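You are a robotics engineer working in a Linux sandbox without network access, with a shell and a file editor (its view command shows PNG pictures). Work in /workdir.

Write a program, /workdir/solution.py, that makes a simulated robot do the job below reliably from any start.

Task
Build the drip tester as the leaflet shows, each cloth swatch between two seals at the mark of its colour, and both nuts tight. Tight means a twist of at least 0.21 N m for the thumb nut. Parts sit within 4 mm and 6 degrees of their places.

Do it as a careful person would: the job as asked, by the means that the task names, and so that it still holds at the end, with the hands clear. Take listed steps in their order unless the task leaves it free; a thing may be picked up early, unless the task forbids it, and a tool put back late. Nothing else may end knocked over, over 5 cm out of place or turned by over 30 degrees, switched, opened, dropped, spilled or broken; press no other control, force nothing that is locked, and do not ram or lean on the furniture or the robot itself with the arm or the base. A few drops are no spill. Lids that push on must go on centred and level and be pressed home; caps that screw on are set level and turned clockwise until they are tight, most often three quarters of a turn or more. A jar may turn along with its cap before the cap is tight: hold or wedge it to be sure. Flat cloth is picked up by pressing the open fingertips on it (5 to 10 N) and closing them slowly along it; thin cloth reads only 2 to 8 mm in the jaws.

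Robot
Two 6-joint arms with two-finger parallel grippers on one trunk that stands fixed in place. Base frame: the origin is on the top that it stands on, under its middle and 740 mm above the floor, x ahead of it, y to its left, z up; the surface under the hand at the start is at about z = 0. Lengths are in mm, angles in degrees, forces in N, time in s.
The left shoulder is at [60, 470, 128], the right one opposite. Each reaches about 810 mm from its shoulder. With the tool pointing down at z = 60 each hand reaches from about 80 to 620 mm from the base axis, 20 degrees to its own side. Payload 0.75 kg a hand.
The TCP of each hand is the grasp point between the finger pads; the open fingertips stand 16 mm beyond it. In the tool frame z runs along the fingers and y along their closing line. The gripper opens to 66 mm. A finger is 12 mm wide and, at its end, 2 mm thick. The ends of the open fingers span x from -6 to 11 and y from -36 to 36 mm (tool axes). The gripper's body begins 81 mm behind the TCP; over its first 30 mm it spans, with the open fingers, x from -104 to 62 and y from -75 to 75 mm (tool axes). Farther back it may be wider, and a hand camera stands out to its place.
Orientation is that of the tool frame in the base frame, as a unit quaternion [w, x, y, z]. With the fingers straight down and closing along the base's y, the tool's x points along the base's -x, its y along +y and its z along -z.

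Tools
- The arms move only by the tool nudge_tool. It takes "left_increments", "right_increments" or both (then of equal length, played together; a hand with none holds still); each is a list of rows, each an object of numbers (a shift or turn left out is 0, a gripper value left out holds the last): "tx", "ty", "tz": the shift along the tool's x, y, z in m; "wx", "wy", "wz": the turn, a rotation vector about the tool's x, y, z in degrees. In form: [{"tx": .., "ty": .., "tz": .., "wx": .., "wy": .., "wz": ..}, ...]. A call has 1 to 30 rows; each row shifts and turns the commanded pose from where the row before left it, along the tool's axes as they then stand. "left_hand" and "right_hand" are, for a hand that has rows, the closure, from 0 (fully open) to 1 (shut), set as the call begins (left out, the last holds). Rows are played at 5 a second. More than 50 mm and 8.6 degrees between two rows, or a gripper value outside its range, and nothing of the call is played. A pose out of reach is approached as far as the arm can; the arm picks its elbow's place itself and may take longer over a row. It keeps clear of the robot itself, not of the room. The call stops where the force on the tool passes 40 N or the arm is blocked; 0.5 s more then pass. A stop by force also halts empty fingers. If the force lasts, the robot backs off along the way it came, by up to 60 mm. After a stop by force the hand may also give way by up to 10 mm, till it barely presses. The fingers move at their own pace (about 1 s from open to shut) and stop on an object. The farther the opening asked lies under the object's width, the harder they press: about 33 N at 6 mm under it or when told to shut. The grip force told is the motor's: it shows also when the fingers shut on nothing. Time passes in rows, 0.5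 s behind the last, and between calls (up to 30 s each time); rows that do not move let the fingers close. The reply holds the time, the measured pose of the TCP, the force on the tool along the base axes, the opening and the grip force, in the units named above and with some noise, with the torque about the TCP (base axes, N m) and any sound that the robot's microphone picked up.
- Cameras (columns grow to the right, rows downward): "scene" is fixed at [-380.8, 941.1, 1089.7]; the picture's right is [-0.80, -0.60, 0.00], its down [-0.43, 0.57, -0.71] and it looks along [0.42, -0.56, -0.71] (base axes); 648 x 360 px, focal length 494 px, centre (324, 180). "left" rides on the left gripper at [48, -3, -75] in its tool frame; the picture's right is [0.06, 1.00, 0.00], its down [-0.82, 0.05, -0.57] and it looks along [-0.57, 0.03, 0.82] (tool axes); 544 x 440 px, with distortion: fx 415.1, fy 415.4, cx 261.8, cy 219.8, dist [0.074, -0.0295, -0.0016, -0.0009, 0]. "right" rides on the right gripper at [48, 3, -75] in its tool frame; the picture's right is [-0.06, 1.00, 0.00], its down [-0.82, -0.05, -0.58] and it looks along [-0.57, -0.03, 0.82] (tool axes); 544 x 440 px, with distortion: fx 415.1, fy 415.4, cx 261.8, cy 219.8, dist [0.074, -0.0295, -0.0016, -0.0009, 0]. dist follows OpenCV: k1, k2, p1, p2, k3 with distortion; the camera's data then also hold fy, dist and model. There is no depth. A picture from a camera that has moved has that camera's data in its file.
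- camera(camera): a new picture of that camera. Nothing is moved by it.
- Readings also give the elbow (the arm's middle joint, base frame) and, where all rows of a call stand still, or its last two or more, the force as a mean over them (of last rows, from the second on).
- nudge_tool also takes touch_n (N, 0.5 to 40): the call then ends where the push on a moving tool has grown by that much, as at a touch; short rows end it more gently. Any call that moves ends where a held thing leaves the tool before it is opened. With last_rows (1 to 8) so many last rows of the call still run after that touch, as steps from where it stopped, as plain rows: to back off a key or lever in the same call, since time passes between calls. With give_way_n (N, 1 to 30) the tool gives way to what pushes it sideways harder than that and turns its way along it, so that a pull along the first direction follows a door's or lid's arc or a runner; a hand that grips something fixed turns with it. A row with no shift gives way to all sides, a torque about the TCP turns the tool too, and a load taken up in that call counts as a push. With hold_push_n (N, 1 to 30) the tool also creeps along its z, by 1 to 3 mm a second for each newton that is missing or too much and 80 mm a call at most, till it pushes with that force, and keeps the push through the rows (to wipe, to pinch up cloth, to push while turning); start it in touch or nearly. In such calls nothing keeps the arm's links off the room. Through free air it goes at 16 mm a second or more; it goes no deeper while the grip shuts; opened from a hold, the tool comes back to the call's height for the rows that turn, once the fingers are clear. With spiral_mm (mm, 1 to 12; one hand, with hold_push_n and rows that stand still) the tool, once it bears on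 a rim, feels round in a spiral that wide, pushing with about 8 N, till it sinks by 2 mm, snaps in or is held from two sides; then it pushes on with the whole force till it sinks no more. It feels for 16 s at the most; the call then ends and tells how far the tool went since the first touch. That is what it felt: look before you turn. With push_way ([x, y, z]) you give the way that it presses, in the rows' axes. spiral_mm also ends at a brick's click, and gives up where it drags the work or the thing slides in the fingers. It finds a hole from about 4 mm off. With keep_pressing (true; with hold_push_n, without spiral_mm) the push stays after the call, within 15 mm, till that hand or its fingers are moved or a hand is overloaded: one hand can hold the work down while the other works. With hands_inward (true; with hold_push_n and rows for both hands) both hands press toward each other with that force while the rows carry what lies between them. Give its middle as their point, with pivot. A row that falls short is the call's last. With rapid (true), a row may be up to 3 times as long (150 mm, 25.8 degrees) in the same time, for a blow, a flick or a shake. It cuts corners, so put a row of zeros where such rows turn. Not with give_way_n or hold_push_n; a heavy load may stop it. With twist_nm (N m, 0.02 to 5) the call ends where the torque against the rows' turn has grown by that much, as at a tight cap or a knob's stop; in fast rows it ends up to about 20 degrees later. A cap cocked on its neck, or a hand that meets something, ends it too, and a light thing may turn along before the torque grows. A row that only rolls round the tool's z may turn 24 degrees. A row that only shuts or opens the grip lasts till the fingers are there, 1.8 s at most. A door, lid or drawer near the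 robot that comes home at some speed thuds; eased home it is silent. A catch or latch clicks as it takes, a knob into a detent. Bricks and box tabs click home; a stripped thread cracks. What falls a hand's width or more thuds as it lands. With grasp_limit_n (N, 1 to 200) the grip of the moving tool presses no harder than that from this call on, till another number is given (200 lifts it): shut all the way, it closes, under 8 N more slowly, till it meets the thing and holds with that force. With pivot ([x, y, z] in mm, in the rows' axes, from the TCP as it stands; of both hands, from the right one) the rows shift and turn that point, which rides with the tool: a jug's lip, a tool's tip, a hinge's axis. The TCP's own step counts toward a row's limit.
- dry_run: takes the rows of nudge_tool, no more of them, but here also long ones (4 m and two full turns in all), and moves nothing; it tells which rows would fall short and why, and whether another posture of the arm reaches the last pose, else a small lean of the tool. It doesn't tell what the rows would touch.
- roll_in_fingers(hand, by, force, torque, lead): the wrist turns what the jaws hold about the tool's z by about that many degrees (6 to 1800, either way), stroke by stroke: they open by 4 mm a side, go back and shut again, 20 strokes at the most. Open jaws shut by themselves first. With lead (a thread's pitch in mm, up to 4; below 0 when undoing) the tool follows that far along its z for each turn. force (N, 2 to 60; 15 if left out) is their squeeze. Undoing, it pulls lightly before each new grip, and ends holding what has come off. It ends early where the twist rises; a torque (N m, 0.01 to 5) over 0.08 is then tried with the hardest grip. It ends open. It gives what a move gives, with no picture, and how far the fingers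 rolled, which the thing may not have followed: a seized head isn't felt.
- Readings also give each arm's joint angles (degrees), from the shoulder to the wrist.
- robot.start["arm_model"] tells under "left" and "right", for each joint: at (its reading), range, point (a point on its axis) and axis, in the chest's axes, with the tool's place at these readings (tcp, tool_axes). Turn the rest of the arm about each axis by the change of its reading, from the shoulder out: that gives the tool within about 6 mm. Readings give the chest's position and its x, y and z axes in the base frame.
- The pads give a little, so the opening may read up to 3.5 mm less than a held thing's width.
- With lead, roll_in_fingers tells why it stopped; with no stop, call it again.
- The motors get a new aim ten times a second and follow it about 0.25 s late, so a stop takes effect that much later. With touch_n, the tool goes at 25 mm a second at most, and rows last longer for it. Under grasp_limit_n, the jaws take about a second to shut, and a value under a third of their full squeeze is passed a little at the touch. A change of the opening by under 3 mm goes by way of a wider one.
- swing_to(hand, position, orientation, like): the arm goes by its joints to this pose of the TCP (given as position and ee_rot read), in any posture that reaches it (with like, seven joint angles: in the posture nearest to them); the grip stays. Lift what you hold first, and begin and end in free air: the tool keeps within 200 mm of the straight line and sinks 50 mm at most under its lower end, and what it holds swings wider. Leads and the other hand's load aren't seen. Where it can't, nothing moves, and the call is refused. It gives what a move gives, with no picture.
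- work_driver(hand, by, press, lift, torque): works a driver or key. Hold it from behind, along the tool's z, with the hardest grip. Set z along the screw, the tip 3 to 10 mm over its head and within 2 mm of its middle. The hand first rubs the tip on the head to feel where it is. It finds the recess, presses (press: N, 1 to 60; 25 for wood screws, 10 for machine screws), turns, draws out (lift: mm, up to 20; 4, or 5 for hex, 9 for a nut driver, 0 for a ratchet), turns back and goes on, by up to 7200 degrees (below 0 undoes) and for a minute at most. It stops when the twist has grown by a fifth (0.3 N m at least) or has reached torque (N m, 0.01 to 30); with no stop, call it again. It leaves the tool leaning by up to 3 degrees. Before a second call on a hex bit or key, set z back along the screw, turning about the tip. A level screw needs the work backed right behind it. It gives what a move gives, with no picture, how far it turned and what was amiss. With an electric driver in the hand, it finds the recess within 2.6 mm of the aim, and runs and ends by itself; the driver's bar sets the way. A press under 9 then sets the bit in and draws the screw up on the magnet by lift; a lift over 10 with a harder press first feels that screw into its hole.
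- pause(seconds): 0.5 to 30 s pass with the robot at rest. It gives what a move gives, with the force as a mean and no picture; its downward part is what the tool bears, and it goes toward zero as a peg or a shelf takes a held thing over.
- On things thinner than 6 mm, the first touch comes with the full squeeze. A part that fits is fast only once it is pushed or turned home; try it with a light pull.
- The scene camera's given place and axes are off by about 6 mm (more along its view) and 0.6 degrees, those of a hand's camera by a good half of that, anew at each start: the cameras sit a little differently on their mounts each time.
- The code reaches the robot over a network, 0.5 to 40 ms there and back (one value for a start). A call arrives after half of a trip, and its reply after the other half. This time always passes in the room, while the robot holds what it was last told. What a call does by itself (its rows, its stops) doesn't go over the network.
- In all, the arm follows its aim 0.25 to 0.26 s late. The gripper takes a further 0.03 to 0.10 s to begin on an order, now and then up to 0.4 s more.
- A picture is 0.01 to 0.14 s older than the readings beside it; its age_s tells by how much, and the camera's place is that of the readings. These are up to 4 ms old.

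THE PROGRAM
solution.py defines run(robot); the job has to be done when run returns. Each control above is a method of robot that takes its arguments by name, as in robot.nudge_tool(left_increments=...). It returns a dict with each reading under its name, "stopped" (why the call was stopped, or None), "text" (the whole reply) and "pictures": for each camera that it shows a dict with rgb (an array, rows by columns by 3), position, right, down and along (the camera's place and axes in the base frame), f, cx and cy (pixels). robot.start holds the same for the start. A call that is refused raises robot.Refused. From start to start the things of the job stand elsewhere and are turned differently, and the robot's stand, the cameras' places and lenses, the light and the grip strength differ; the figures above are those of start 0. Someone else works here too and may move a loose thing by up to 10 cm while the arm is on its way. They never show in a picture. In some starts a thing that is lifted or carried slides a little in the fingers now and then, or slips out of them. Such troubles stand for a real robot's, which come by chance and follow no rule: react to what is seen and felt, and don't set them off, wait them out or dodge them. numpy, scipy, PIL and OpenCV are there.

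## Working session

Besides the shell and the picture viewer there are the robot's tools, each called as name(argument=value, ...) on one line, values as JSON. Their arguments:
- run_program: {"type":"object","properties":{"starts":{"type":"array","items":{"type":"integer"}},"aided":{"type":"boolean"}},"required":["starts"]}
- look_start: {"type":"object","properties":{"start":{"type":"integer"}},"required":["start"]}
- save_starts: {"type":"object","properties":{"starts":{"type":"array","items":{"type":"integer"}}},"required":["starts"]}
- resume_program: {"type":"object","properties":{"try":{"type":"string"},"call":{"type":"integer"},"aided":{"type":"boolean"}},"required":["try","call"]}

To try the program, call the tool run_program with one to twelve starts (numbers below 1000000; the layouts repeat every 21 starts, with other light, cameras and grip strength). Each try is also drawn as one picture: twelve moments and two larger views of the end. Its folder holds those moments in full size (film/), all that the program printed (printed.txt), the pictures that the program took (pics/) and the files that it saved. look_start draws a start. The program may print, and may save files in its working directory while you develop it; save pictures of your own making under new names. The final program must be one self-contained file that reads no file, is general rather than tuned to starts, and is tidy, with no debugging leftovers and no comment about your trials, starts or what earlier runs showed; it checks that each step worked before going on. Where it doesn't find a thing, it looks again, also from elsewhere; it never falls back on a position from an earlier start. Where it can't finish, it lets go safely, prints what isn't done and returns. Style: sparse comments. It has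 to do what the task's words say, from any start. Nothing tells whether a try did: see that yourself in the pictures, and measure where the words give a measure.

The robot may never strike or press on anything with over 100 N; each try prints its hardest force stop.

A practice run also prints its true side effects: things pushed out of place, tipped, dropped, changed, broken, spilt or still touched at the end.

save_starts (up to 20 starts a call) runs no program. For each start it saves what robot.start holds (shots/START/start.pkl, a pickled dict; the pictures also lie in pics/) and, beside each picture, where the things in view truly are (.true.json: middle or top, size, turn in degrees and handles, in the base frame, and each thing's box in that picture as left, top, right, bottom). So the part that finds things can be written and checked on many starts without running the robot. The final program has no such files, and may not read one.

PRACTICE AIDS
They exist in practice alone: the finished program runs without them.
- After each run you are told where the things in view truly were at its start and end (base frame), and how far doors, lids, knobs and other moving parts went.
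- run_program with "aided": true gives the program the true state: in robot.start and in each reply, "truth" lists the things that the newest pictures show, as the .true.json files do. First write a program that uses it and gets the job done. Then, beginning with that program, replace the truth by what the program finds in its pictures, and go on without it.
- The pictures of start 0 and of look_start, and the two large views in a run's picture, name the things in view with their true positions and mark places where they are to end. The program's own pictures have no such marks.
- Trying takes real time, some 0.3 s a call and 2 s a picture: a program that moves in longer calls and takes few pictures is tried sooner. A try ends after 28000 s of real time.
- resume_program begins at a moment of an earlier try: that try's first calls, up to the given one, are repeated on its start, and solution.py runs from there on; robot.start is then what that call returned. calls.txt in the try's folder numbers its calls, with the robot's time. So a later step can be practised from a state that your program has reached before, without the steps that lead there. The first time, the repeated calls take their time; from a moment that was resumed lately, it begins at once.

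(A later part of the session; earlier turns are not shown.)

View /workdir/tmp/m.png

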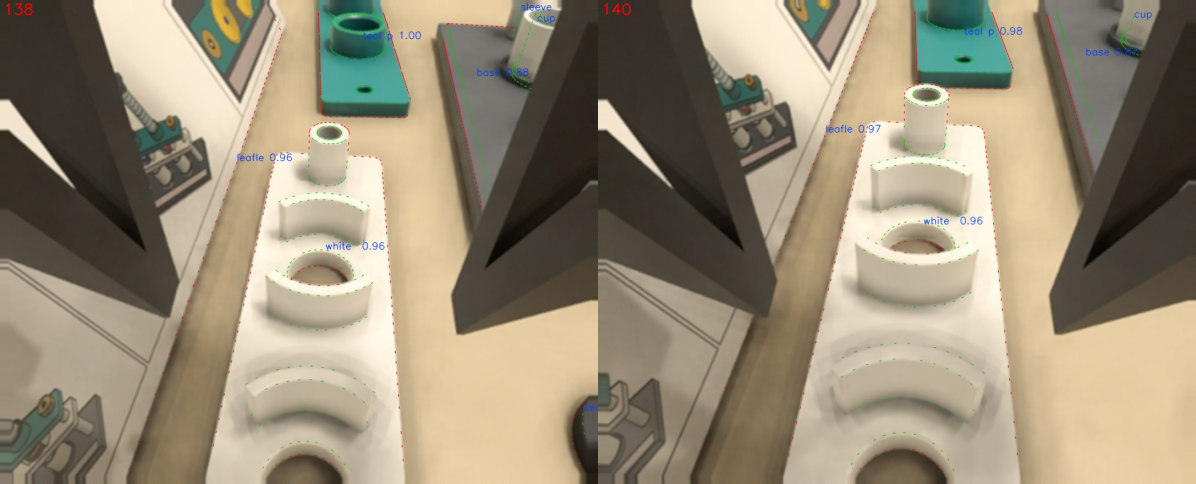

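```bash
cd /workdir; wc -l src/*.py dev/*.py; cat dev/cfg.json
```

```text
   170 src/a_geom.py
   155 src/b_shapes.py
   105 src/c_parts.py
   324 src/d_vision.py
   272 src/e_world.py
   173 src/f_arm.py
   181 src/g_plan.py
   399 src/h_job.py
     7 dev/b1.py
    60 dev/boot.py
    12 dev/crop.py
    56 dev/e2.py
    37 dev/e3.py
    28 dev/ex.py
    69 dev/harness.py
    20 dev/k1.py
    16 dev/k2.py
    15 dev/k3.py
    13 dev/k4.py
    51 dev/kin.py
    27 dev/lib.py
    18 dev/logs.py
     5 dev/ov.py
    31 dev/p1.py
    14 dev/p2.py
    23 dev/p3.py
    35 dev/pm.py
     1 dev/pm_extra.py
    17 dev/rec.py
    10 dev/show.py
     9 dev/t1.py
    19 dev/t10.py
    25 dev/t11.py
    12 dev/t12.py
    20 dev/t13.py
    11 dev/t2.py
    57 dev/t3.py
    40 dev/t4.py
    56 dev/t5.py
    66 dev/t6.py
    17 dev/t7.py
    18 dev/t8.py
    18 dev/t9.py
    17 dev/v1.py
    14 dev/v10.py
    35 dev/v2.py
    22 dev/v3.py
    27 dev/v4.py
    42 dev/v5.py
    18 dev/v6.py
     9 dev/v7.py
    14 dev/v8.py
    20 dev/v9.py
    29 dev/x1.py
    19 dev/x2.py
    24 dev/x3.py
    15 dev/x4.py
    14 dev/x5.py
     4 dev/x6.py
  3035 total
{"limit":2400,"troubles":8}
```

```bash
cd /workdir; cat src/a_geom.py src/b_shapes.py src/c_parts.py
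```

```text
"""Builds the drip tester with two arms, guided by the hand cameras.

Lengths are in mm and angles in degrees; poses are 4x4 matrices in the base frame.
"""
import collections
import contextlib
import copy
import itertools

import cv2
import numpy as np
from numpy.linalg import inv, norm
from scipy.linalg import block_diag
from scipy.spatial import ConvexHull
from scipy.spatial.transform import Rotation

# ---------------------------------------------------------------- geometry

DEG = np.pi / 180
UP = np.array([0.0, 0.0, 1.0])


def rot_x(angle):
    c, s = np.cos(angle * DEG), np.sin(angle * DEG)
    return np.array([[1, 0, 0], [0, c, -s], [0, s, c]])


def rot_y(angle):
    c, s = np.cos(angle * DEG), np.sin(angle * DEG)
    return np.array([[c, 0, s], [0, 1, 0], [-s, 0, c]])


def rot_z(angle):
    c, s = np.cos(angle * DEG), np.sin(angle * DEG)
    return np.array([[c, -s, 0], [s, c, 0], [0, 0, 1]])


def frame(position=(0, 0, 0), rotation=np.eye(3)):
    pose = np.eye(4)
    pose[:3, :3], pose[:3, 3] = rotation, position
    return pose


def shifted(pose, by):
    return frame(pose[:3, 3] + by, pose[:3, :3])


def apply(pose, points):
    return np.asarray(points) @ pose[:3, :3].T + pose[:3, 3]


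def rotvec(rotation):
    return Rotation.from_matrix(rotation).as_rotvec(degrees=True)


def from_rotvec(vector):
    return Rotation.from_rotvec(vector, degrees=True).as_matrix()


def heading(vector):
    return np.arctan2(vector[1], vector[0]) / DEG


def wrap(angle):
    return (angle + 180) % 360 - 180


def angle_between(a, b):
    return np.arctan2(norm(np.cross(a, b)), np.dot(a, b)) / DEG


def tipping(pose):
    return angle_between(pose[:3, 2], UP)


def stepped(pose, step):
    """The pose shifted along and turned about its own axes."""
    return pose @ frame(step[:3], from_rotvec(step[3:]))


def step_between(a, b):
    relative = inv(a) @ b
    return np.r_[relative[:3, 3], rotvec(relative[:3, :3])]


def sphere(points):
    centre = (points.min(0) + points.max(0)) / 2
    return centre, norm(points - centre, axis=1).max()


def hull(points):
    return np.unique(ConvexHull(points).equations.round(6), axis=0)


def outside(planes, points):
    """How far each point lies outside a convex body, at the least."""
    return (planes[:, :3] @ points.T + planes[:, 3:]).max(0)


def twists(pose):
    """Columns: the motion (about the origin) that each entry of a step gives."""
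    axes = pose[:3, :3]
    return np.block([[axes, np.cross(pose[:3, 3], axes.T).T * DEG], [np.zeros((3, 3)), axes * DEG]])


# -------------------------------------------------------------- kinematics

SIDE = {"left": -1, "right": 1}
SHOULDER = {"left": np.array([60.0, 470, 128]), "right": np.array([60.0, -470, 128])}
UPPER_ARM, FOREARM, HAND = np.array([60.0, 0, 300]), 300.0, 199.7
JOINT_MIN = np.array([-175.0, -104, 2, -175, -105, -175])
JOINT_MAX = np.array([175.0, 70, 178, 175, 126, 175])
DOWN = np.diag([-1.0, 1, -1])


def chain(hand, q):
    """The tool's pose, the joints' axes and a point on each axis."""
    s = SIDE[hand]
    waist = rot_z(s * q[0])
    upper = waist @ rot_y(q[1])
    fore = upper @ rot_y(q[2])
    rolled = fore @ rot_z(s * q[3])
    tool = rolled @ rot_y(q[4]) @ rot_z(s * q[5])
    shoulder = SHOULDER[hand]
    elbow = shoulder + upper @ UPPER_ARM
    wrist = elbow + FOREARM * fore[:, 2]
    axes = np.array([s * UP, waist[:, 1], waist[:, 1], s * fore[:, 2], rolled[:, 1], s * tool[:, 2]])
    return frame(wrist + HAND * tool[:, 2], tool), axes, np.array([shoulder, shoulder, elbow, wrist, wrist, wrist])


def forward(hand, q):
    return chain(hand, q)[0]


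def joint_twists(hand, q):
    _, axes, points = chain(hand, q)
    return np.vstack([np.cross(points, axes).T, axes.T]) * DEG


def gravity(hand, q):
    """The torque (N m) of the arm's own weight on each joint."""
    tool, axes, points = chain(hand, q)
    masses = np.array([(points[1] + points[2]) / 2, (points[2] + points[3]) / 2, apply(tool, [-10, 0, -110])])
    return np.array([axis @ np.cross(masses[first:] - point, -0.0085 * UP).sum(0)
                     for axis, point, first in zip(axes, points, (0, 0, 1, 2, 2, 2))])


def inverse(hand, pose):
    """Joint angles with the elbow up, or None where the pose is out of reach."""
    wrist = pose[:3, 3] - HAND * pose[:3, 2] - SHOULDER[hand]
    upper, reach = norm(UPPER_ARM), norm(wrist)
    if not 60 < reach < upper + FOREARM - 1:
        return None
    crank = np.arctan2(UPPER_ARM[0], UPPER_ARM[2]) / DEG
    waist = heading(wrist)
    shoulder = (np.arccos(wrist[2] / reach)
                - np.arccos((upper**2 + reach**2 - FOREARM**2) / (2 * upper * reach))) / DEG - crank
    elbow = 180 + crank - np.arccos((upper**2 + FOREARM**2 - reach**2) / (2 * upper * FOREARM)) / DEG
    w = (rot_z(waist) @ rot_y(shoulder + elbow)).T @ pose[:3, :3]
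    s = SIDE[hand]
    q = np.array([s * waist, shoulder, elbow, s * heading(w[:, 2]),
                  np.arccos(np.clip(w[2, 2], -1, 1)) / DEG, s * heading([-w[2, 0], w[2, 1]])])
    return q if np.all(q > JOINT_MIN) and np.all(q < JOINT_MAX) else None


def tool_pose(position, yaw, tilt=0):
    """The fingers point down, tilted toward the heading `yaw`; the camera rides behind."""
    return frame(position, rot_z(yaw) @ rot_y(-tilt) @ DOWN)


# ------------------------------------------------------------------ shapes

TABLE, WHITE, BLACK, GREY, TEAL, ORANGE, BLUE, YELLOW, BRASS, GLASS, WOOD, STEEL, MIRROR, BORE, VAGUE = range(15)


def line(a, b, spacing):
    """Points along a line, and its direction."""
    a, b = np.asarray(a, float), np.asarray(b, float)
    count = max(1, round(norm(b - a) / spacing))
    return a + np.outer((np.arange(count) + 0.5) / count, b - a), np.tile((b - a) / norm(b - a), (count, 1))


def circle(x, y, radius, z, arc=0.0):
    t = np.linspace(0, 2 * np.pi, 16 + 4 * int(radius / 3), endpoint=False) + 0.01
    t = t[np.abs(np.cos(t)) >= arc]
    return np.c_[x + radius * np.cos(t), y + radius * np.sin(t), z + 0 * t], np.c_[-np.sin(t), np.cos(t), 0 * t]


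class Shape:
    """Surfaces to cast rays at, samples of their edges, and a cloud of points to keep clear of."""

    def __init__(self):
        self.cones, self.discs, self.prisms = np.zeros((0, 8)), np.zeros((0, 7)), []
        self.points, self.tangents = np.zeros((0, 3)), np.zeros((0, 3))
        self.cloud, self.centre, self.radius = np.zeros((0, 3)), np.zeros(3), 0.0

    def add_edge(self, points, tangents):
        self.points = np.vstack([self.points, points])
        self.tangents = np.vstack([self.tangents, tangents])
        self.add_cloud(points)

    def add_cloud(self, points):
        cloud = np.vstack([self.cloud, points])
        self.cloud = cloud[np.unique((cloud / 3).round(), axis=0, return_index=True)[1]]
        self.centre, self.radius = sphere(cloud)

    def lathe(self, profile, x=0.0, y=0.0, arc=0.0):
        """Rows of the profile: radius, height, material of the face up to the next row.

        With `arc`, only the sectors where |cos| of the azimuth exceeds it are there.
        """
        for (r0, z0, material), (r1, z1, _) in zip(profile, profile[1:]):
            if z0 == z1:
                self.discs = np.vstack([self.discs, [x, y, min(r0, r1), max(r0, r1), z0, arc, material]])
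            else:
                self.cones = np.vstack([self.cones, [x, y, r0, z0, (r1 - r0) / (z1 - z0), z1, arc, material]])
                for radius, z in np.linspace((r0, z0), (r1, z1), int(abs(z1 - z0) / 12) + 2)[1:-1]:
                    self.add_cloud(circle(x, y, radius, z, arc)[0])
        for radius, z in dict.fromkeys(row[:2] for row in profile if row[0] > 0):
            self.add_edge(*circle(x, y, radius, z, arc))
        return self

    def prism(self, lower, upper, material, holes=(), spacing=4.0):
        """The convex body between two loops; holes (x, y, radius) go through along z."""
        height = upper[0][2] - lower[0][2]
        for loop in (lower, upper) if height > 1 else (upper,):
            for a, b in zip(loop, np.roll(loop, 1, 0)):
                self.add_edge(*line(a, b, spacing))
        for loop in np.linspace(lower, upper, int(height / 20) + 2)[1:-1]:
            self.add_cloud(np.vstack([line(a, b, 20)[0] for a, b in zip(loop, np.roll(loop, 1, 0))]))
        if height > 20:
            for a, b in zip(lower, upper):
                self.add_edge(*line(a, b, spacing))
        self.prisms.append((hull(np.vstack([lower, upper])), holes, material))
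        for x, y, radius in holes:
            self.lathe([(radius, upper[0][2], material), (radius, lower[0][2], material)], x, y)
        return self

    def slab(self, size, z0, z1, material, corner=0.0, holes=(), x=0.0, y=0.0):
        t = np.arange(3) * 45 if corner else np.zeros(1)
        loop = np.array([(rot_z(90 * k) @ [corner * np.cos(a * DEG), corner * np.sin(a * DEG), 0])
                         + [x + sx * (size[0] / 2 - corner), y + sy * (size[1] / 2 - corner), 0]
                         for k, (sx, sy) in enumerate([(1, 1), (-1, 1), (-1, -1), (1, -1)]) for a in t])
        return self.prism(loop + z0 * UP, loop + z1 * UP, material, holes)

    def edges(self, eye):
        """The fixed edge samples and those of the round faces' outlines as seen from `eye`."""
        points, tangents = [self.points], [self.tangents]
        for x, y, r0, z0, slope, z1, arc, _ in self.cones:
            cosine = (r0 + slope * (eye[2] - z0)) / (np.hypot(eye[0] - x, eye[1] - y) + 1e-9)
            if abs(cosine) < 1 and not arc and abs(z1 - z0) > 3:
                count = int(abs(z1 - z0) / 4) + 1
                rise = (np.arange(count) + 0.5) / count * (z1 - z0)
                for sign in (-1, 1):
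                    t = np.arctan2(eye[1] - y, eye[0] - x) + sign * np.arccos(cosine)
                    way = np.array([slope * np.cos(t), slope * np.sin(t), 1])
                    points.append([x + r0 * np.cos(t), y + r0 * np.sin(t), z0] + np.outer(rise, way))
                    tangents.append(np.tile(way / norm(way), (count, 1)))
        return np.vstack(points), np.vstack(tangents)

    def cast(self, eye, rays):
        """Range and material of what each ray meets first."""
        dx, dy, dz = (rays[:, k:k + 1] for k in range(3))
        ranges, materials = [], []
        with np.errstate(all="ignore"):
            if len(self.cones):
                x, y, r0, z0, slope, z1, arc, material = self.cones.T
                ox, oy, level = eye[0] - x, eye[1] - y, r0 + slope * (eye[2] - z0)
                a = dx**2 + dy**2 - (slope * dz)**2
                b = ox * dx + oy * dy - level * slope * dz
                root = np.sqrt(b**2 - a * (ox**2 + oy**2 - level**2))
                for t in ((-b - root) / a, (-b + root) / a):
                    z = eye[2] + t * dz
                    hit = (t > 0) & ((z - z0) * (z - z1) <= 0) & (np.abs(ox + t * dx) >= arc * r0)
                    ranges.append(np.where(hit, t, np.inf))
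                    materials.append(material)
            if len(self.discs):
                x, y, r0, r1, z, arc, material = self.discs.T
                t = (z - eye[2]) / dz
                px = eye[0] - x + t * dx
                r = np.hypot(px, eye[1] - y + t * dy)
                ranges.append(np.where((t > 0) & (r >= r0) & (r <= r1) & (np.abs(px) >= arc * r), t, np.inf))
                materials.append(material)
            for planes, holes, material in self.prisms:
                rate = rays @ planes[:, :3].T + 1e-12
                t = -(planes[:, :3] @ eye + planes[:, 3]) / rate
                enter = np.where(rate < 0, t, -np.inf).max(1)
                hit = (enter > 0) & (enter < np.where(rate > 0, t, np.inf).min(1))
                for x, y, radius in holes:
                    hit &= np.hypot(eye[0] - x + enter * rays[:, 0], eye[1] - y + enter * rays[:, 1]) > radius
                ranges.append(np.where(hit, enter, np.inf)[:, None])
                materials.append([material])
        ranges = np.hstack(ranges)
        first = ranges.argmin(1)
        return ranges[np.arange(len(rays)), first], np.concatenate(materials).astype(int)[first]


def pipe(outer, inner, z0, z1, material):
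    return [(r, z, material) for r, z in [(inner, z0), (outer, z0), (outer, z1), (inner, z1), (inner, z0)]]


def solid(material, *profile):
    return [(r, z, material) for r, z in profile]


def cast(scene, eye, rays):
    """Range, material and index of what each ray meets first among the (shape, pose) pairs."""
    ranges, materials, owners = np.full(len(rays), np.inf), np.full(len(rays), VAGUE), np.full(len(rays), -1)
    for index, (shape, pose) in enumerate(scene):
        local_eye, local_rays = (eye - pose[:3, 3]) @ pose[:3, :3], rays @ pose[:3, :3]
        centre = shape.centre - local_eye
        near = np.flatnonzero(centre @ centre - np.maximum(local_rays @ centre, 0)**2 < (shape.radius + 3)**2)
        if len(near):
            found, material = shape.cast(local_eye, local_rays[near])
            first = found < ranges[near]
            ranges[near[first]], materials[near[first]], owners[near[first]] = found[first], material[first], index
    return ranges, materials, owners


def convex(corners, material):
    """A body that hides what is behind it but has no edges to fit."""
    shape = Shape()
    shape.add_cloud(corners)
    shape.prisms.append((hull(corners), (), material))
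    return shape

# ------------------------------------------------------------------- parts

ENDS = (-1, 1)
OPEN = 65.9
ROD, STATION, FLOOR, ROD_TOP = 106.6, 40.0, 13.4, 127.0


def base_shape():
    shape = Shape().slab((260, 116), 0, FLOOR, GREY, 2).slab((241.6, 20.5), FLOOR, FLOOR + 0.1, WHITE, y=-44.2)
    for end, colour in zip(ENDS, (BLUE, ORANGE)):
        shape.slab((42.4, 14.4), FLOOR, FLOOR + 0.2, colour, 2, x=end * 48.3, y=-44.3)
        shape.lathe(solid(MIRROR, (4, FLOOR), (4, ROD_TOP - 1), (3, ROD_TOP), (0, ROD_TOP)), end * ROD)
        shape.lathe(pipe(23.6, 22.1, FLOOR, FLOOR + 2.6, GREY), end * STATION)
    return shape


def pair(x, radius):
    return [(end * x, 0, radius) for end in ENDS]


def white_shape():
    shape = Shape().slab((248, 56), 0, 10, WHITE, 4, pair(STATION, 13.3) + pair(ROD, 5.7))
    for end in ENDS:
        shape.lathe(pipe(9.4, 5.7, 10, 34, WHITE), end * ROD)
        shape.lathe(pipe(27, 22.7, 10, 29.7, WHITE), end * STATION, arc=0.7)
    return shape


def teal_shape():
    shape = Shape().slab((248, 56), 0, 10, TEAL, 4, pair(STATION, 11.7) + pair(ROD, 5.6))
    for end in ENDS:
        shape.lathe(pipe(20, 16.3, 10, 28, TEAL), end * STATION)
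    return shape


def yoke_shape():
    shape = Shape().slab((122, 42), 10.7, 17, GREY, 4, pair(STATION, 7.9))
    for end in ENDS:
        shape.lathe(pipe(19.3, 16, 0, 10.7, GREY), end * STATION)
    return shape


def hoop_shape(colour):
    return Shape().lathe(solid(colour, (0, 4), (18, 4), (18, 0), (22, 0), (22, 8), (18, 8), (18, 4)))


def leaflet_shape():
    corners = np.array([[-210, 0, 0], [210, 0, 0], [210, 170, 0], [-210, 170, 0]])
    return Shape().prism(corners, corners * [1, 0.02, 0] + [0, 142, 260], WHITE, spacing=8)


class Kind:
    """What is known of a sort of thing.

    The fingers close over `width` at the height `grip`, tilted by one of `tilts` (best first) when it is
    built in. `rests` are the angles by which it may lie tipped over.
    """

    def __init__(self, name, shape, colour, count=1, width=0, grip=0, tilts=(), rests=()):
        self.name, self.shape, self.colour, self.count = name, shape, colour, count
        self.width, self.grip, self.tilts, self.rests = width, grip, tilts, rests
        self.round, self.opening = not shape.prisms, min(width + 12, OPEN)
        self.low, self.high = shape.points.min(0), shape.points.max(0)
        self.height = self.high[2]
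        self.planes = hull(shape.points)

    def resting(self, tipped):
        """Its pose when it lies on the table, centred over the origin."""
        turned = frame(rotation=rot_y(tipped))
        return shifted(turned, -apply(turned, self.height / 2 * UP) * [1, 1, 0]
                       - apply(turned, self.shape.points)[:, 2].min() * UP)


BASE = Kind("base", base_shape(), GREY)
LEAFLET = Kind("leaflet", leaflet_shape(), WHITE)
BLOCK = Kind("wooden block", Shape().slab((122, 40), 0, 26, WOOD, 4, pair(STATION, 7.9)), WOOD)
LOWER = Kind("white plate", white_shape(), WHITE, 1, 56, 6, (10, 0, 20, 30, 40))
UPPER = Kind("teal plate", teal_shape(), TEAL, 1, 56, 6, (10, 0, 20, 30, 40))
YOKE = Kind("yoke", yoke_shape(), GREY, 1, 42, 14, (20, 10, 30, 0, 40, 50))
FUNNEL = Kind("funnel", Shape().lathe(solid(YELLOW, (3, 0), (5.5, 0), (5.5, 13.5), (11.4, 13.5), (11.4, 21.5), (26, 48),
                                            (26, 56), (23, 56), (23, 48), (4, 17.5), (3, 0))),
              YELLOW, 2, 52, 52, (20, 30, 10, 40, 50), (68,))
TUBE = Kind("tube", Shape().lathe(pipe(15, 12.5, 0, 120, GLASS)), GLASS, 2, 30, 92, (0, 10, 20, -10, -20), (90,))
CUP = Kind("cup", Shape().lathe([(0, 0, WHITE), (20, 0, MIRROR)] + solid(WHITE, (20, 36), (17, 36), (17, 3), (0, 3))),
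           WHITE, 2, 40, 26, (10, 0, 20, 30, -10, 40, -20), (90, 180))
SEAL = Kind("seal", Shape().lathe(pipe(22, 13.5, 0, 8, BLACK)), BLACK, 4, 44, 6, (10, 0, 20, -10, 30))
BLUE_HOOP = Kind("blue hoop", hoop_shape(BLUE), BLUE, 1, 44, 6, (10, 0, 20, -10, 30))
ORANGE_HOOP = Kind("orange hoop", hoop_shape(ORANGE), ORANGE, 1, 44, 6, (10, 0, 20, -10, 30))
NUT = Kind("nut", Shape().lathe(solid(BRASS, (4.7, 0), (13.5, 0), (15, 2), (15, 14.5), (14, 15.5), (4.7, 15.5), (4.7, 0))),
           BRASS, 2, 30, 8, (0,), (90,))
SLEEVE = Kind("sleeve", Shape().lathe([(5, 0, STEEL), (10, 0, MIRROR), (10, 50, STEEL), (5, 50, BORE), (5, 0, BORE)]),
              STEEL, 2, 20, 36, (10, 0, 20, 30, -10, 40), (90,))
KINDS = (BASE, LOWER, UPPER, LEAFLET, BLOCK, YOKE, FUNNEL, TUBE, CUP, SEAL, BLUE_HOOP, ORANGE_HOOP, NUT, SLEEVE)

# --------------------------------------------------------- the robot's body

ARM_FOOT = Shape().lathe(solid(VAGUE, (105, 0), (105, 15), (75, 15), (65, 100), (50, 180), (0, 180)))
POLE = Shape().lathe(solid(VAGUE, (50, 0), (50, 20), (22, 40), (22, 600), (0, 600)))
FIXTURES = [(ARM_FOOT, frame(shoulder * [1, 1, 0])) for shoulder in SHOULDER.values()] + [(POLE, frame())]
FINGER_OUTLINE = np.array([[17, 19.8, -25], [8.88, 1.67, 16], [8.88, 0.07, 16], [-1.08, 0, 16], [-15.8, 4.07, -25]])
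FINGER_ROOT = [[22, 30.7, -50], [-24.6, 6.5, -50], [24, 5, -50], [-20, 70, -50], [15, 70, -50]]
FINGERS = {side: convex(np.vstack([FINGER_OUTLINE[1:4], FINGER_ROOT]) * [1, side, 1], VAGUE) for side in ENDS}
MOUNT = {hand: frame([48, 3 * s, -74.5], rot_z(3.45 * s) @ rot_y(-35.1) @ rot_z(90)) for hand, s in SIDE.items()}
```

```bash
cd /workdir; cat src/d_vision.py
```

```text
# ---------------------------------------------------------------- pictures

# For each material, the least and the most of log(red/green), log(blue/green) and log(brightness),
# with the table's colour as the unit.
TONES = np.array([
    [[-0.03, -0.08, -1.2], [0.04, 0.04, 0.4]],  # TABLE
    [[-0.14, 0.08, -0.5], [-0.04, 0.26, 0.8]],  # WHITE
    [[-0.20, -0.03, -4.0], [0.04, 0.30, -0.88]],  # BLACK
    [[-0.15, 0.17, -1.0], [-0.08, 0.27, -0.22]],  # GREY
    [[-3.00, 0.00, -2.5], [-0.45, 0.40, 0.3]],  # TEAL
    [[0.38, -2.00, -2.0], [2.00, 0.10, 0.5]],  # ORANGE
    [[-1.00, 0.60, -2.0], [0.20, 3.00, 0.3]],  # BLUE
    [[0.00, -4.00, -2.2], [0.40, -0.45, 0.4]],  # YELLOW
    [[-0.08, -4.00, -2.5], [0.50, -0.25, 0.6]],  # BRASS
    [[-0.40, 0.08, -1.1], [-0.15, 0.36, 0.3]],  # GLASS
    [[0.11, -0.45, -1.2], [0.35, -0.08, 0.3]],  # WOOD
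    [[-0.16, 0.08, -0.8], [-0.04, 0.30, 0.8]],  # STEEL
    [[-0.16, -0.08, -1.5], [0.06, 0.28, 0.8]],  # MIRROR
    [[-0.25, -0.20, -4.0], [0.20, 0.35, -0.35]],  # BORE
    [[-9.00, -9.00, -9.0], [9.00, 9.00, 9.0]],  # VAGUE
], np.float32)
TONE_BLUR = np.array([0.04, 0.05, 0.25], np.float32)
ALIKE = np.all((TONES.mean(1)[:, None] > TONES[:, 0]) & (TONES.mean(1)[:, None] < TONES[:, 1]), axis=2)
DISTINCT = ~(ALIKE | ALIKE.T)
BORDER = 12


def tones(colours, table):
    red, green, blue = np.moveaxis(np.log(colours * (200 / table).astype(np.float32) + 10), -1, 0)
    return red - green, blue - green, (red + green + blue) / 3 - np.float32(np.log(210))


def table_colour(colours, guess):
    """The colour of those pixels that share the guess's hue, if there are enough of them."""
    red, blue, bright = tones(colours, guess)
    table = (np.abs(red) < 0.04) & (np.abs(blue) < 0.06) & (bright > -0.8)
    return np.median(colours[table], axis=0) if table.mean() > 0.05 else guess


class View:
    """A hand's picture, freed of distortion, with the readings that go with it."""

    def __init__(self, picture, arm):
        self.arm, self.q, self.width = arm, arm.q, arm.width
        self.lens = np.array([[picture["f"], 0, picture["cx"]], [0, picture["fy"], picture["cy"]], [0, 0, 1]])
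        self.size = np.array(picture["rgb"].shape[1::-1])
        maps = cv2.initUndistortRectifyMap(self.lens, np.array(picture["dist"]), None, self.lens,
                                           tuple(self.size.tolist()), cv2.CV_32FC1)
        rgb = cv2.remap(np.ascontiguousarray(picture["rgb"]), *maps, cv2.INTER_CUBIC, borderMode=cv2.BORDER_REPLICATE)
        self.image = cv2.GaussianBlur(rgb.astype(np.float32), (0, 0), 0.7)
        self.suits = None

    def grade(self, table):
        """Works out how well each pixel suits each material, from 0 to 255."""
        channels = tones(self.image, table)
        self.suits = np.empty((len(TONES), *self.image.shape[:2]), np.uint8)
        for material, (low, high) in enumerate(TONES):
            off = [np.maximum(a - c, c - b) / blur for c, a, b, blur in zip(channels, low, high, TONE_BLUR)]
            self.suits[material] = 255 * np.clip(1 - np.maximum(np.maximum(off[0], off[1]), off[2]), 0, 1)

    def suit(self, materials, pixels):
        u, v = (np.clip(pixels[..., k] + 0.5, 0, self.size[k] - 1).astype(int) for k in (0, 1))
        return self.suits[materials, v, u] / np.float32(255)

    def shows(self, pixels):
        return np.all((pixels > BORDER) & (pixels < self.size - BORDER), axis=-1)

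    def project(self, camera, points):
        local = (points - camera[:3, 3]) @ camera[:3, :3]
        return (local @ self.lens.T)[..., :2] / np.maximum(local[..., 2:], 1)

    def trace(self, camera, points, tangents):
        """The pixels of edge samples and the edges' normals there."""
        pixels = self.project(camera, points)
        along = self.project(camera, points + 0.1 * tangents) - pixels
        return pixels, np.c_[along[:, 1], -along[:, 0]] / (norm(along, axis=1)[:, None] + 1e-12)

    def rays(self, camera, pixels):
        rays = np.c_[pixels, np.ones(len(pixels))] @ inv(self.lens).T @ camera[:3, :3].T
        return rays / norm(rays, axis=1)[:, None]

    def dropped(self, pixels, height):
        """Where the pixels' rays meet a level plane."""
        camera = self.arm.camera
        rays = self.rays(camera, pixels)
        return camera[:3, 3] + rays * ((camera[2, 3] - height) / np.maximum(-rays[:, 2:], 0.05))

    def rates(self, camera, points, normals):
        """How far a twist moves each point's pixel along its normal."""
        local = (points - camera[:3, 3]) @ camera[:3, :3]
        depth = np.maximum(local[:, 2:], 1)
        across = normals * np.diag(self.lens)[:2] / depth
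        shift = np.c_[across, -(across * local[:, :2] / depth).sum(1)] @ camera[:3, :3].T
        return np.c_[shift, np.cross(points, shift)]

    def search(self, pixels, normals, sides, radius):
        """The offset of the likeliest edge along each normal, and how far it is to be trusted."""
        offsets = np.arange(-np.ceil(radius) - 4.5, np.ceil(radius) + 4.6, 0.5)
        spots = (pixels[:, None] + offsets[:, None] * normals[:, None]).astype(np.float32)
        colours = cv2.remap(self.image, spots[..., 0], spots[..., 1], cv2.INTER_CUBIC, borderMode=cv2.BORDER_REPLICATE)
        slope = norm(colours[:, 9:-7] - colours[:, 7:-9], axis=2)
        before, middle, after = slope[:, :-2], slope[:, 1:-1], slope[:, 2:]
        first, second = (0.1 + 0.9 * self.suit(sides[:, [k]], spots) for k in (0, 1))
        beside = first[:, 4:-14] * second[:, 14:-4]
        trust = (np.clip((middle - 2.5) / 7, 0, 1) * ((middle >= before) & (middle > after))
                 * np.maximum(first[:, 4:-14], first[:, :-18]) * np.maximum(second[:, 14:-4], second[:, 18:]))
        offsets = offsets[9:-9]
        merit = trust * np.sqrt((beside + 0.2) * np.minimum(middle, 50)) * np.exp(-(offsets / radius)**2)
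        best = np.arange(len(pixels)), merit.argmax(1)
        bend = np.minimum(before[best] - 2 * middle[best] + after[best], -1e-6)
        return offsets[best[1]] + np.clip(0.25 * (before[best] - after[best]) / bend, -0.5, 0.5), trust[best]


def visible_edges(view, camera, scene, everywhere=False):
    """Points, tangents and the materials to either side of the edges that the scene's first shape shows."""
    shape, pose = scene[0]
    points, tangents = shape.edges(apply(inv(pose), camera[:3, 3]))
    places = apply(pose, points)
    pixels, normals = view.trace(camera, places, tangents @ pose[:3, :3].T)
    keep = np.flatnonzero(((places - camera[:3, 3]) @ camera[:3, 2] > 30) & (view.shows(pixels) | everywhere))
    keep = keep[np.linspace(0, len(keep) - 1, min(len(keep), 500)).astype(int)]
    beside = np.vstack([pixels[keep] + offset * normals[keep] for offset in (-2, -0.15, 0.15, 2)])
    ranges, materials, owners = (a.reshape(4, -1) for a in cast(scene, camera[:3, 3], view.rays(camera, beside)))
    beyond = ranges[1:3] - norm(places[keep] - camera[:3, 3], axis=1)
    seen = (beyond.max(0) > -1.5) & np.any((owners[1:3] == 0) & (beyond > -12) & (beyond < 3), axis=0)
    seen &= (materials[0] == materials[1]) & (materials[2] == materials[3]) & np.all(materials != VAGUE, axis=0)
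    return points[keep[seen]], tangents[keep[seen]], materials[1:3, seen].T


# ------------------------------------------------------------------ belief

class Belief:
    """A Kalman filter over the arms' errors and the poses of the things."""

    def __init__(self):
        self.x, self.cov = np.zeros(0), np.zeros((0, 0))

    def add(self, sigmas):
        self.x = np.r_[self.x, np.zeros(len(sigmas))]
        self.cov = block_diag(self.cov, np.diag(np.square(sigmas)))
        return slice(len(self.x) - len(sigmas), len(self.x))

    def loosen(self, slot, sigmas, keep=1.0):
        self.x[slot] *= keep
        self.cov[slot] *= keep
        self.cov[:, slot] *= keep
        self.cov[slot, slot] += np.diag(np.square(sigmas))


class Thing:
    """A thing on the table, in a hand or on the base: `parent` is None, the arm or the base."""

    def __init__(self, belief, kind):
        self.belief, self.kind, self.slot = belief, kind, belief.add(np.zeros(6))
        self.parent, self.anchor, self.offset = None, frame(), frame()
        self.lost, self.dropped, self.agreement, self.support = False, False, 0.0, 0.0

    def put(self, parent, anchor, offset, sigmas):
        """The sigmas tell how far it may be shifted along and turned about the anchor's axes."""
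        self.parent, self.anchor, self.offset = parent, anchor, offset
        self.belief.loosen(self.slot, sigmas, keep=0)

    @property
    def hinge(self):
        own = stepped(self.anchor, self.belief.x[self.slot])
        return self.parent.pose @ own if self.parent else own

    @property
    def pose(self):
        return self.hinge @ self.offset

    def motion(self):
        """Columns: the twist that each entry of the belief gives it."""
        motion = self.parent.motion() if self.parent else np.zeros((6, len(self.belief.x)))
        motion[:, self.slot] += twists(self.hinge)
        return motion


class Hand:
    """Where a hand and its camera truly are, given the readings of the joints."""

    SLACK = np.array([0.7, 0.7, 0.7, 0.2, 0.2, 0.2])

    def __init__(self, belief, name):
        self.belief, self.name = belief, name
        self.joints = belief.add([1.5, 1, 1, 2.2, 1.6, 2.2, 0.15, 0.3, 0.5, 0.5])
        self.flange = belief.add([0.7, 0.7, 0.7, 0.3, 0.3, 0.3])
        self.slack = belief.add(self.SLACK)
        self.mount = belief.add([2.5, 2.5, 4.5, 0.25, 0.25, 0.25])
        self.q, self.last_seen, self.width, self.table, self.held = np.zeros(6), np.zeros(6), OPEN, None, None

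    def bends(self, q):
        """How the joints' zero errors and their give under the arm's weight add to the readings."""
        return np.c_[np.eye(6), np.diag(gravity(self.name, q))[:, 1:5]]

    def pose_at(self, q):
        x = self.belief.x
        return stepped(forward(self.name, q + self.bends(q) @ x[self.joints]), x[self.flange] + x[self.slack])

    def joints_for(self, pose):
        """The readings at which the tool truly has this pose, or None."""
        x = self.belief.x
        q = inverse(self.name, pose @ inv(stepped(frame(), x[self.flange] + x[self.slack])))
        return None if q is None else q - self.bends(q - x[self.joints][:6]) @ x[self.joints]

    @property
    def pose(self):
        return self.pose_at(self.q)

    @property
    def camera(self):
        return self.pose @ stepped(MOUNT[self.name], self.belief.x[self.mount])

    def motion(self):
        motion, bends = np.zeros((6, len(self.belief.x))), self.bends(self.q)
        motion[:, self.joints] = joint_twists(self.name, self.q + bends @ self.belief.x[self.joints]) @ bends
        motion[:, self.flange] = motion[:, self.slack] = twists(self.pose)
        return motion

    def camera_motion(self):
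        motion = self.motion()
        motion[:, self.mount] = twists(self.camera)
        return motion

    def fingers(self):
        pose = self.pose
        return [(shape, pose @ frame([0, side * self.width / 2, 0])) for side, shape in FINGERS.items()]

    def age(self):
        """What the model of the arm misses stays much the same only over short moves."""
        keep = 0.98 * np.exp(-norm(self.q - self.last_seen) / 40)
        self.belief.loosen(self.slack, self.SLACK * np.sqrt(1 - keep**2), keep)
        self.last_seen = self.q


class Fit:
    """Moves the belief till a thing's edges lie on those in a picture."""

    def __init__(self, view, thing, alone=False):
        self.view, self.thing, self.belief = view, thing, thing.belief
        self.prior = self.belief.x.copy()
        self.link = thing.motion() - view.arm.camera_motion() * (not alone)
        self.gain = self.belief.cov @ self.link.T
        self.spread = self.link @ self.gain
        self.information, self.count, self.agreement = np.zeros((6, 6)), 0, 0.0
        self.unsettled = self.spread

    def placed(self, edges):
        camera, pose = self.view.arm.camera, self.thing.pose
        points = apply(pose, edges[0])
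        return (camera, points, *self.view.trace(camera, points, edges[1] @ pose[:3, :3].T))

    def slide(self, edges):
        """Tries all likely shifts in the picture, takes the best and gives its score."""
        keep = np.flatnonzero(DISTINCT[tuple(edges[2].T)])
        if len(keep) < 6:
            return 0.0
        edges = [a[keep[::len(keep) // 90 + 1]] for a in edges]
        view, sides = self.view, edges[2]
        camera, points, pixels, normals = self.placed(edges)
        middle = points[np.argsort(norm(pixels - view.size / 2, axis=1))[:len(points) // 2]].mean(0)
        rates = view.rates(camera, np.array([middle, middle]), np.eye(2))
        scatter = rates @ self.spread @ rates.T + 0.01 * np.eye(2)
        ways = self.gain @ rates.T @ inv(scatter)
        self.unsettled = self.spread - self.link @ ways @ rates @ self.spread
        variances, axes = np.linalg.eigh(scatter)
        sigmas = np.minimum(np.sqrt(variances), 120)
        step = max(1.5, np.sqrt(sigmas.prod() / 80))
        grid = np.array(list(itertools.product(*(np.arange(-n, n + 1) * step for n in (3.5 * sigmas / step).round()))))
        oddness = norm(grid / np.maximum(sigmas, step / 2), axis=1)
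        shifts, oddness = grid[oddness < 3.6] @ axes.T, oddness[oddness < 3.6]
        moves = np.array([twist[:3] + np.cross(twist[3:], points) for twist in (self.link @ ways).T])
        spots = view.project(camera, points + np.tensordot(shifts, moves, 1))
        reach = max(3, step) * normals
        match = view.suit(sides[:, 0], spots - reach) * view.suit(sides[:, 1], spots + reach)
        scores = np.where(view.shows(spots), match, 0.2).mean(1) * (1 - 0.01 * oddness**2)
        self.belief.x = self.prior + ways @ shifts[scores.argmax()]
        return scores.max()

    def settle(self, edges):
        if len(edges[0]) < 6:
            self.count, self.agreement = 0, 0.0
            return
        view, sides = self.view, edges[2]
        telling = DISTINCT[tuple(sides.T)]
        camera, points, pixels, normals = self.placed(edges)
        noise = np.hypot(0.5, 0.25 * view.lens[0, 0] / norm(points - camera[:3, 3], axis=1))
        rates = view.rates(camera, points, normals)
        doubt = np.sqrt(np.abs((rates @ self.unsettled * rates).sum(1)).max())
        least = 2.2 * np.median(noise) + 0.7
        for radius in np.geomspace(np.clip(2.5 * doubt, least + 1.5, 16), least, 5):
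            offsets, trust = view.search(pixels, normals, sides, radius)
            weights = (trust * np.where(telling, 1, 0.4 * min(1, 4 / radius)**2) * view.shows(pixels)
                       / (1 + (2 * offsets / radius)**2)**2 / noise**2 * min(0.5, 40 / len(points)))
            self.information = rates.T @ (rates * weights[:, None])
            pull = rates.T @ (weights * offsets) + self.information @ self.link @ (self.belief.x - self.prior)
            self.pull = np.linalg.solve(np.eye(6) + self.information @ self.spread, pull)
            self.belief.x = self.prior + self.gain @ self.pull
            camera, points, pixels, normals = self.placed(edges)
            rates = view.rates(camera, points, normals)
        offsets, trust = view.search(pixels, normals, sides, least)
        self.count = telling.sum()
        self.agreement = np.sum(telling & (trust > 0.25) & (np.abs(offsets) < 0.8 * least)) / max(self.count, 1)
        self.unsettled = np.linalg.solve(np.eye(6) + self.spread @ self.information, self.spread)

    def surprise(self):
        """How many sigmas the fit lies from what was believed."""
        return np.sqrt(abs(self.pull @ self.spread @ self.pull))

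    def vagueness(self):
        """How well the fit tells where the thing is, seen from the camera."""
        rates = np.c_[np.eye(3), np.cross(self.thing.pose[:3, 3], np.eye(3))]
        return np.sqrt(np.linalg.eigvalsh(rates @ self.unsettled @ rates.T).max())

    def accept(self):
        learnt = np.linalg.solve(np.eye(6) + self.information @ self.spread, self.information)
        cov = self.belief.cov - self.gain @ learnt @ self.gain.T
        self.belief.cov = (cov + cov.T) / 2
        self.thing.agreement, self.thing.lost = self.agreement, False

    def reject(self):
        self.belief.x = self.prior.copy()
```

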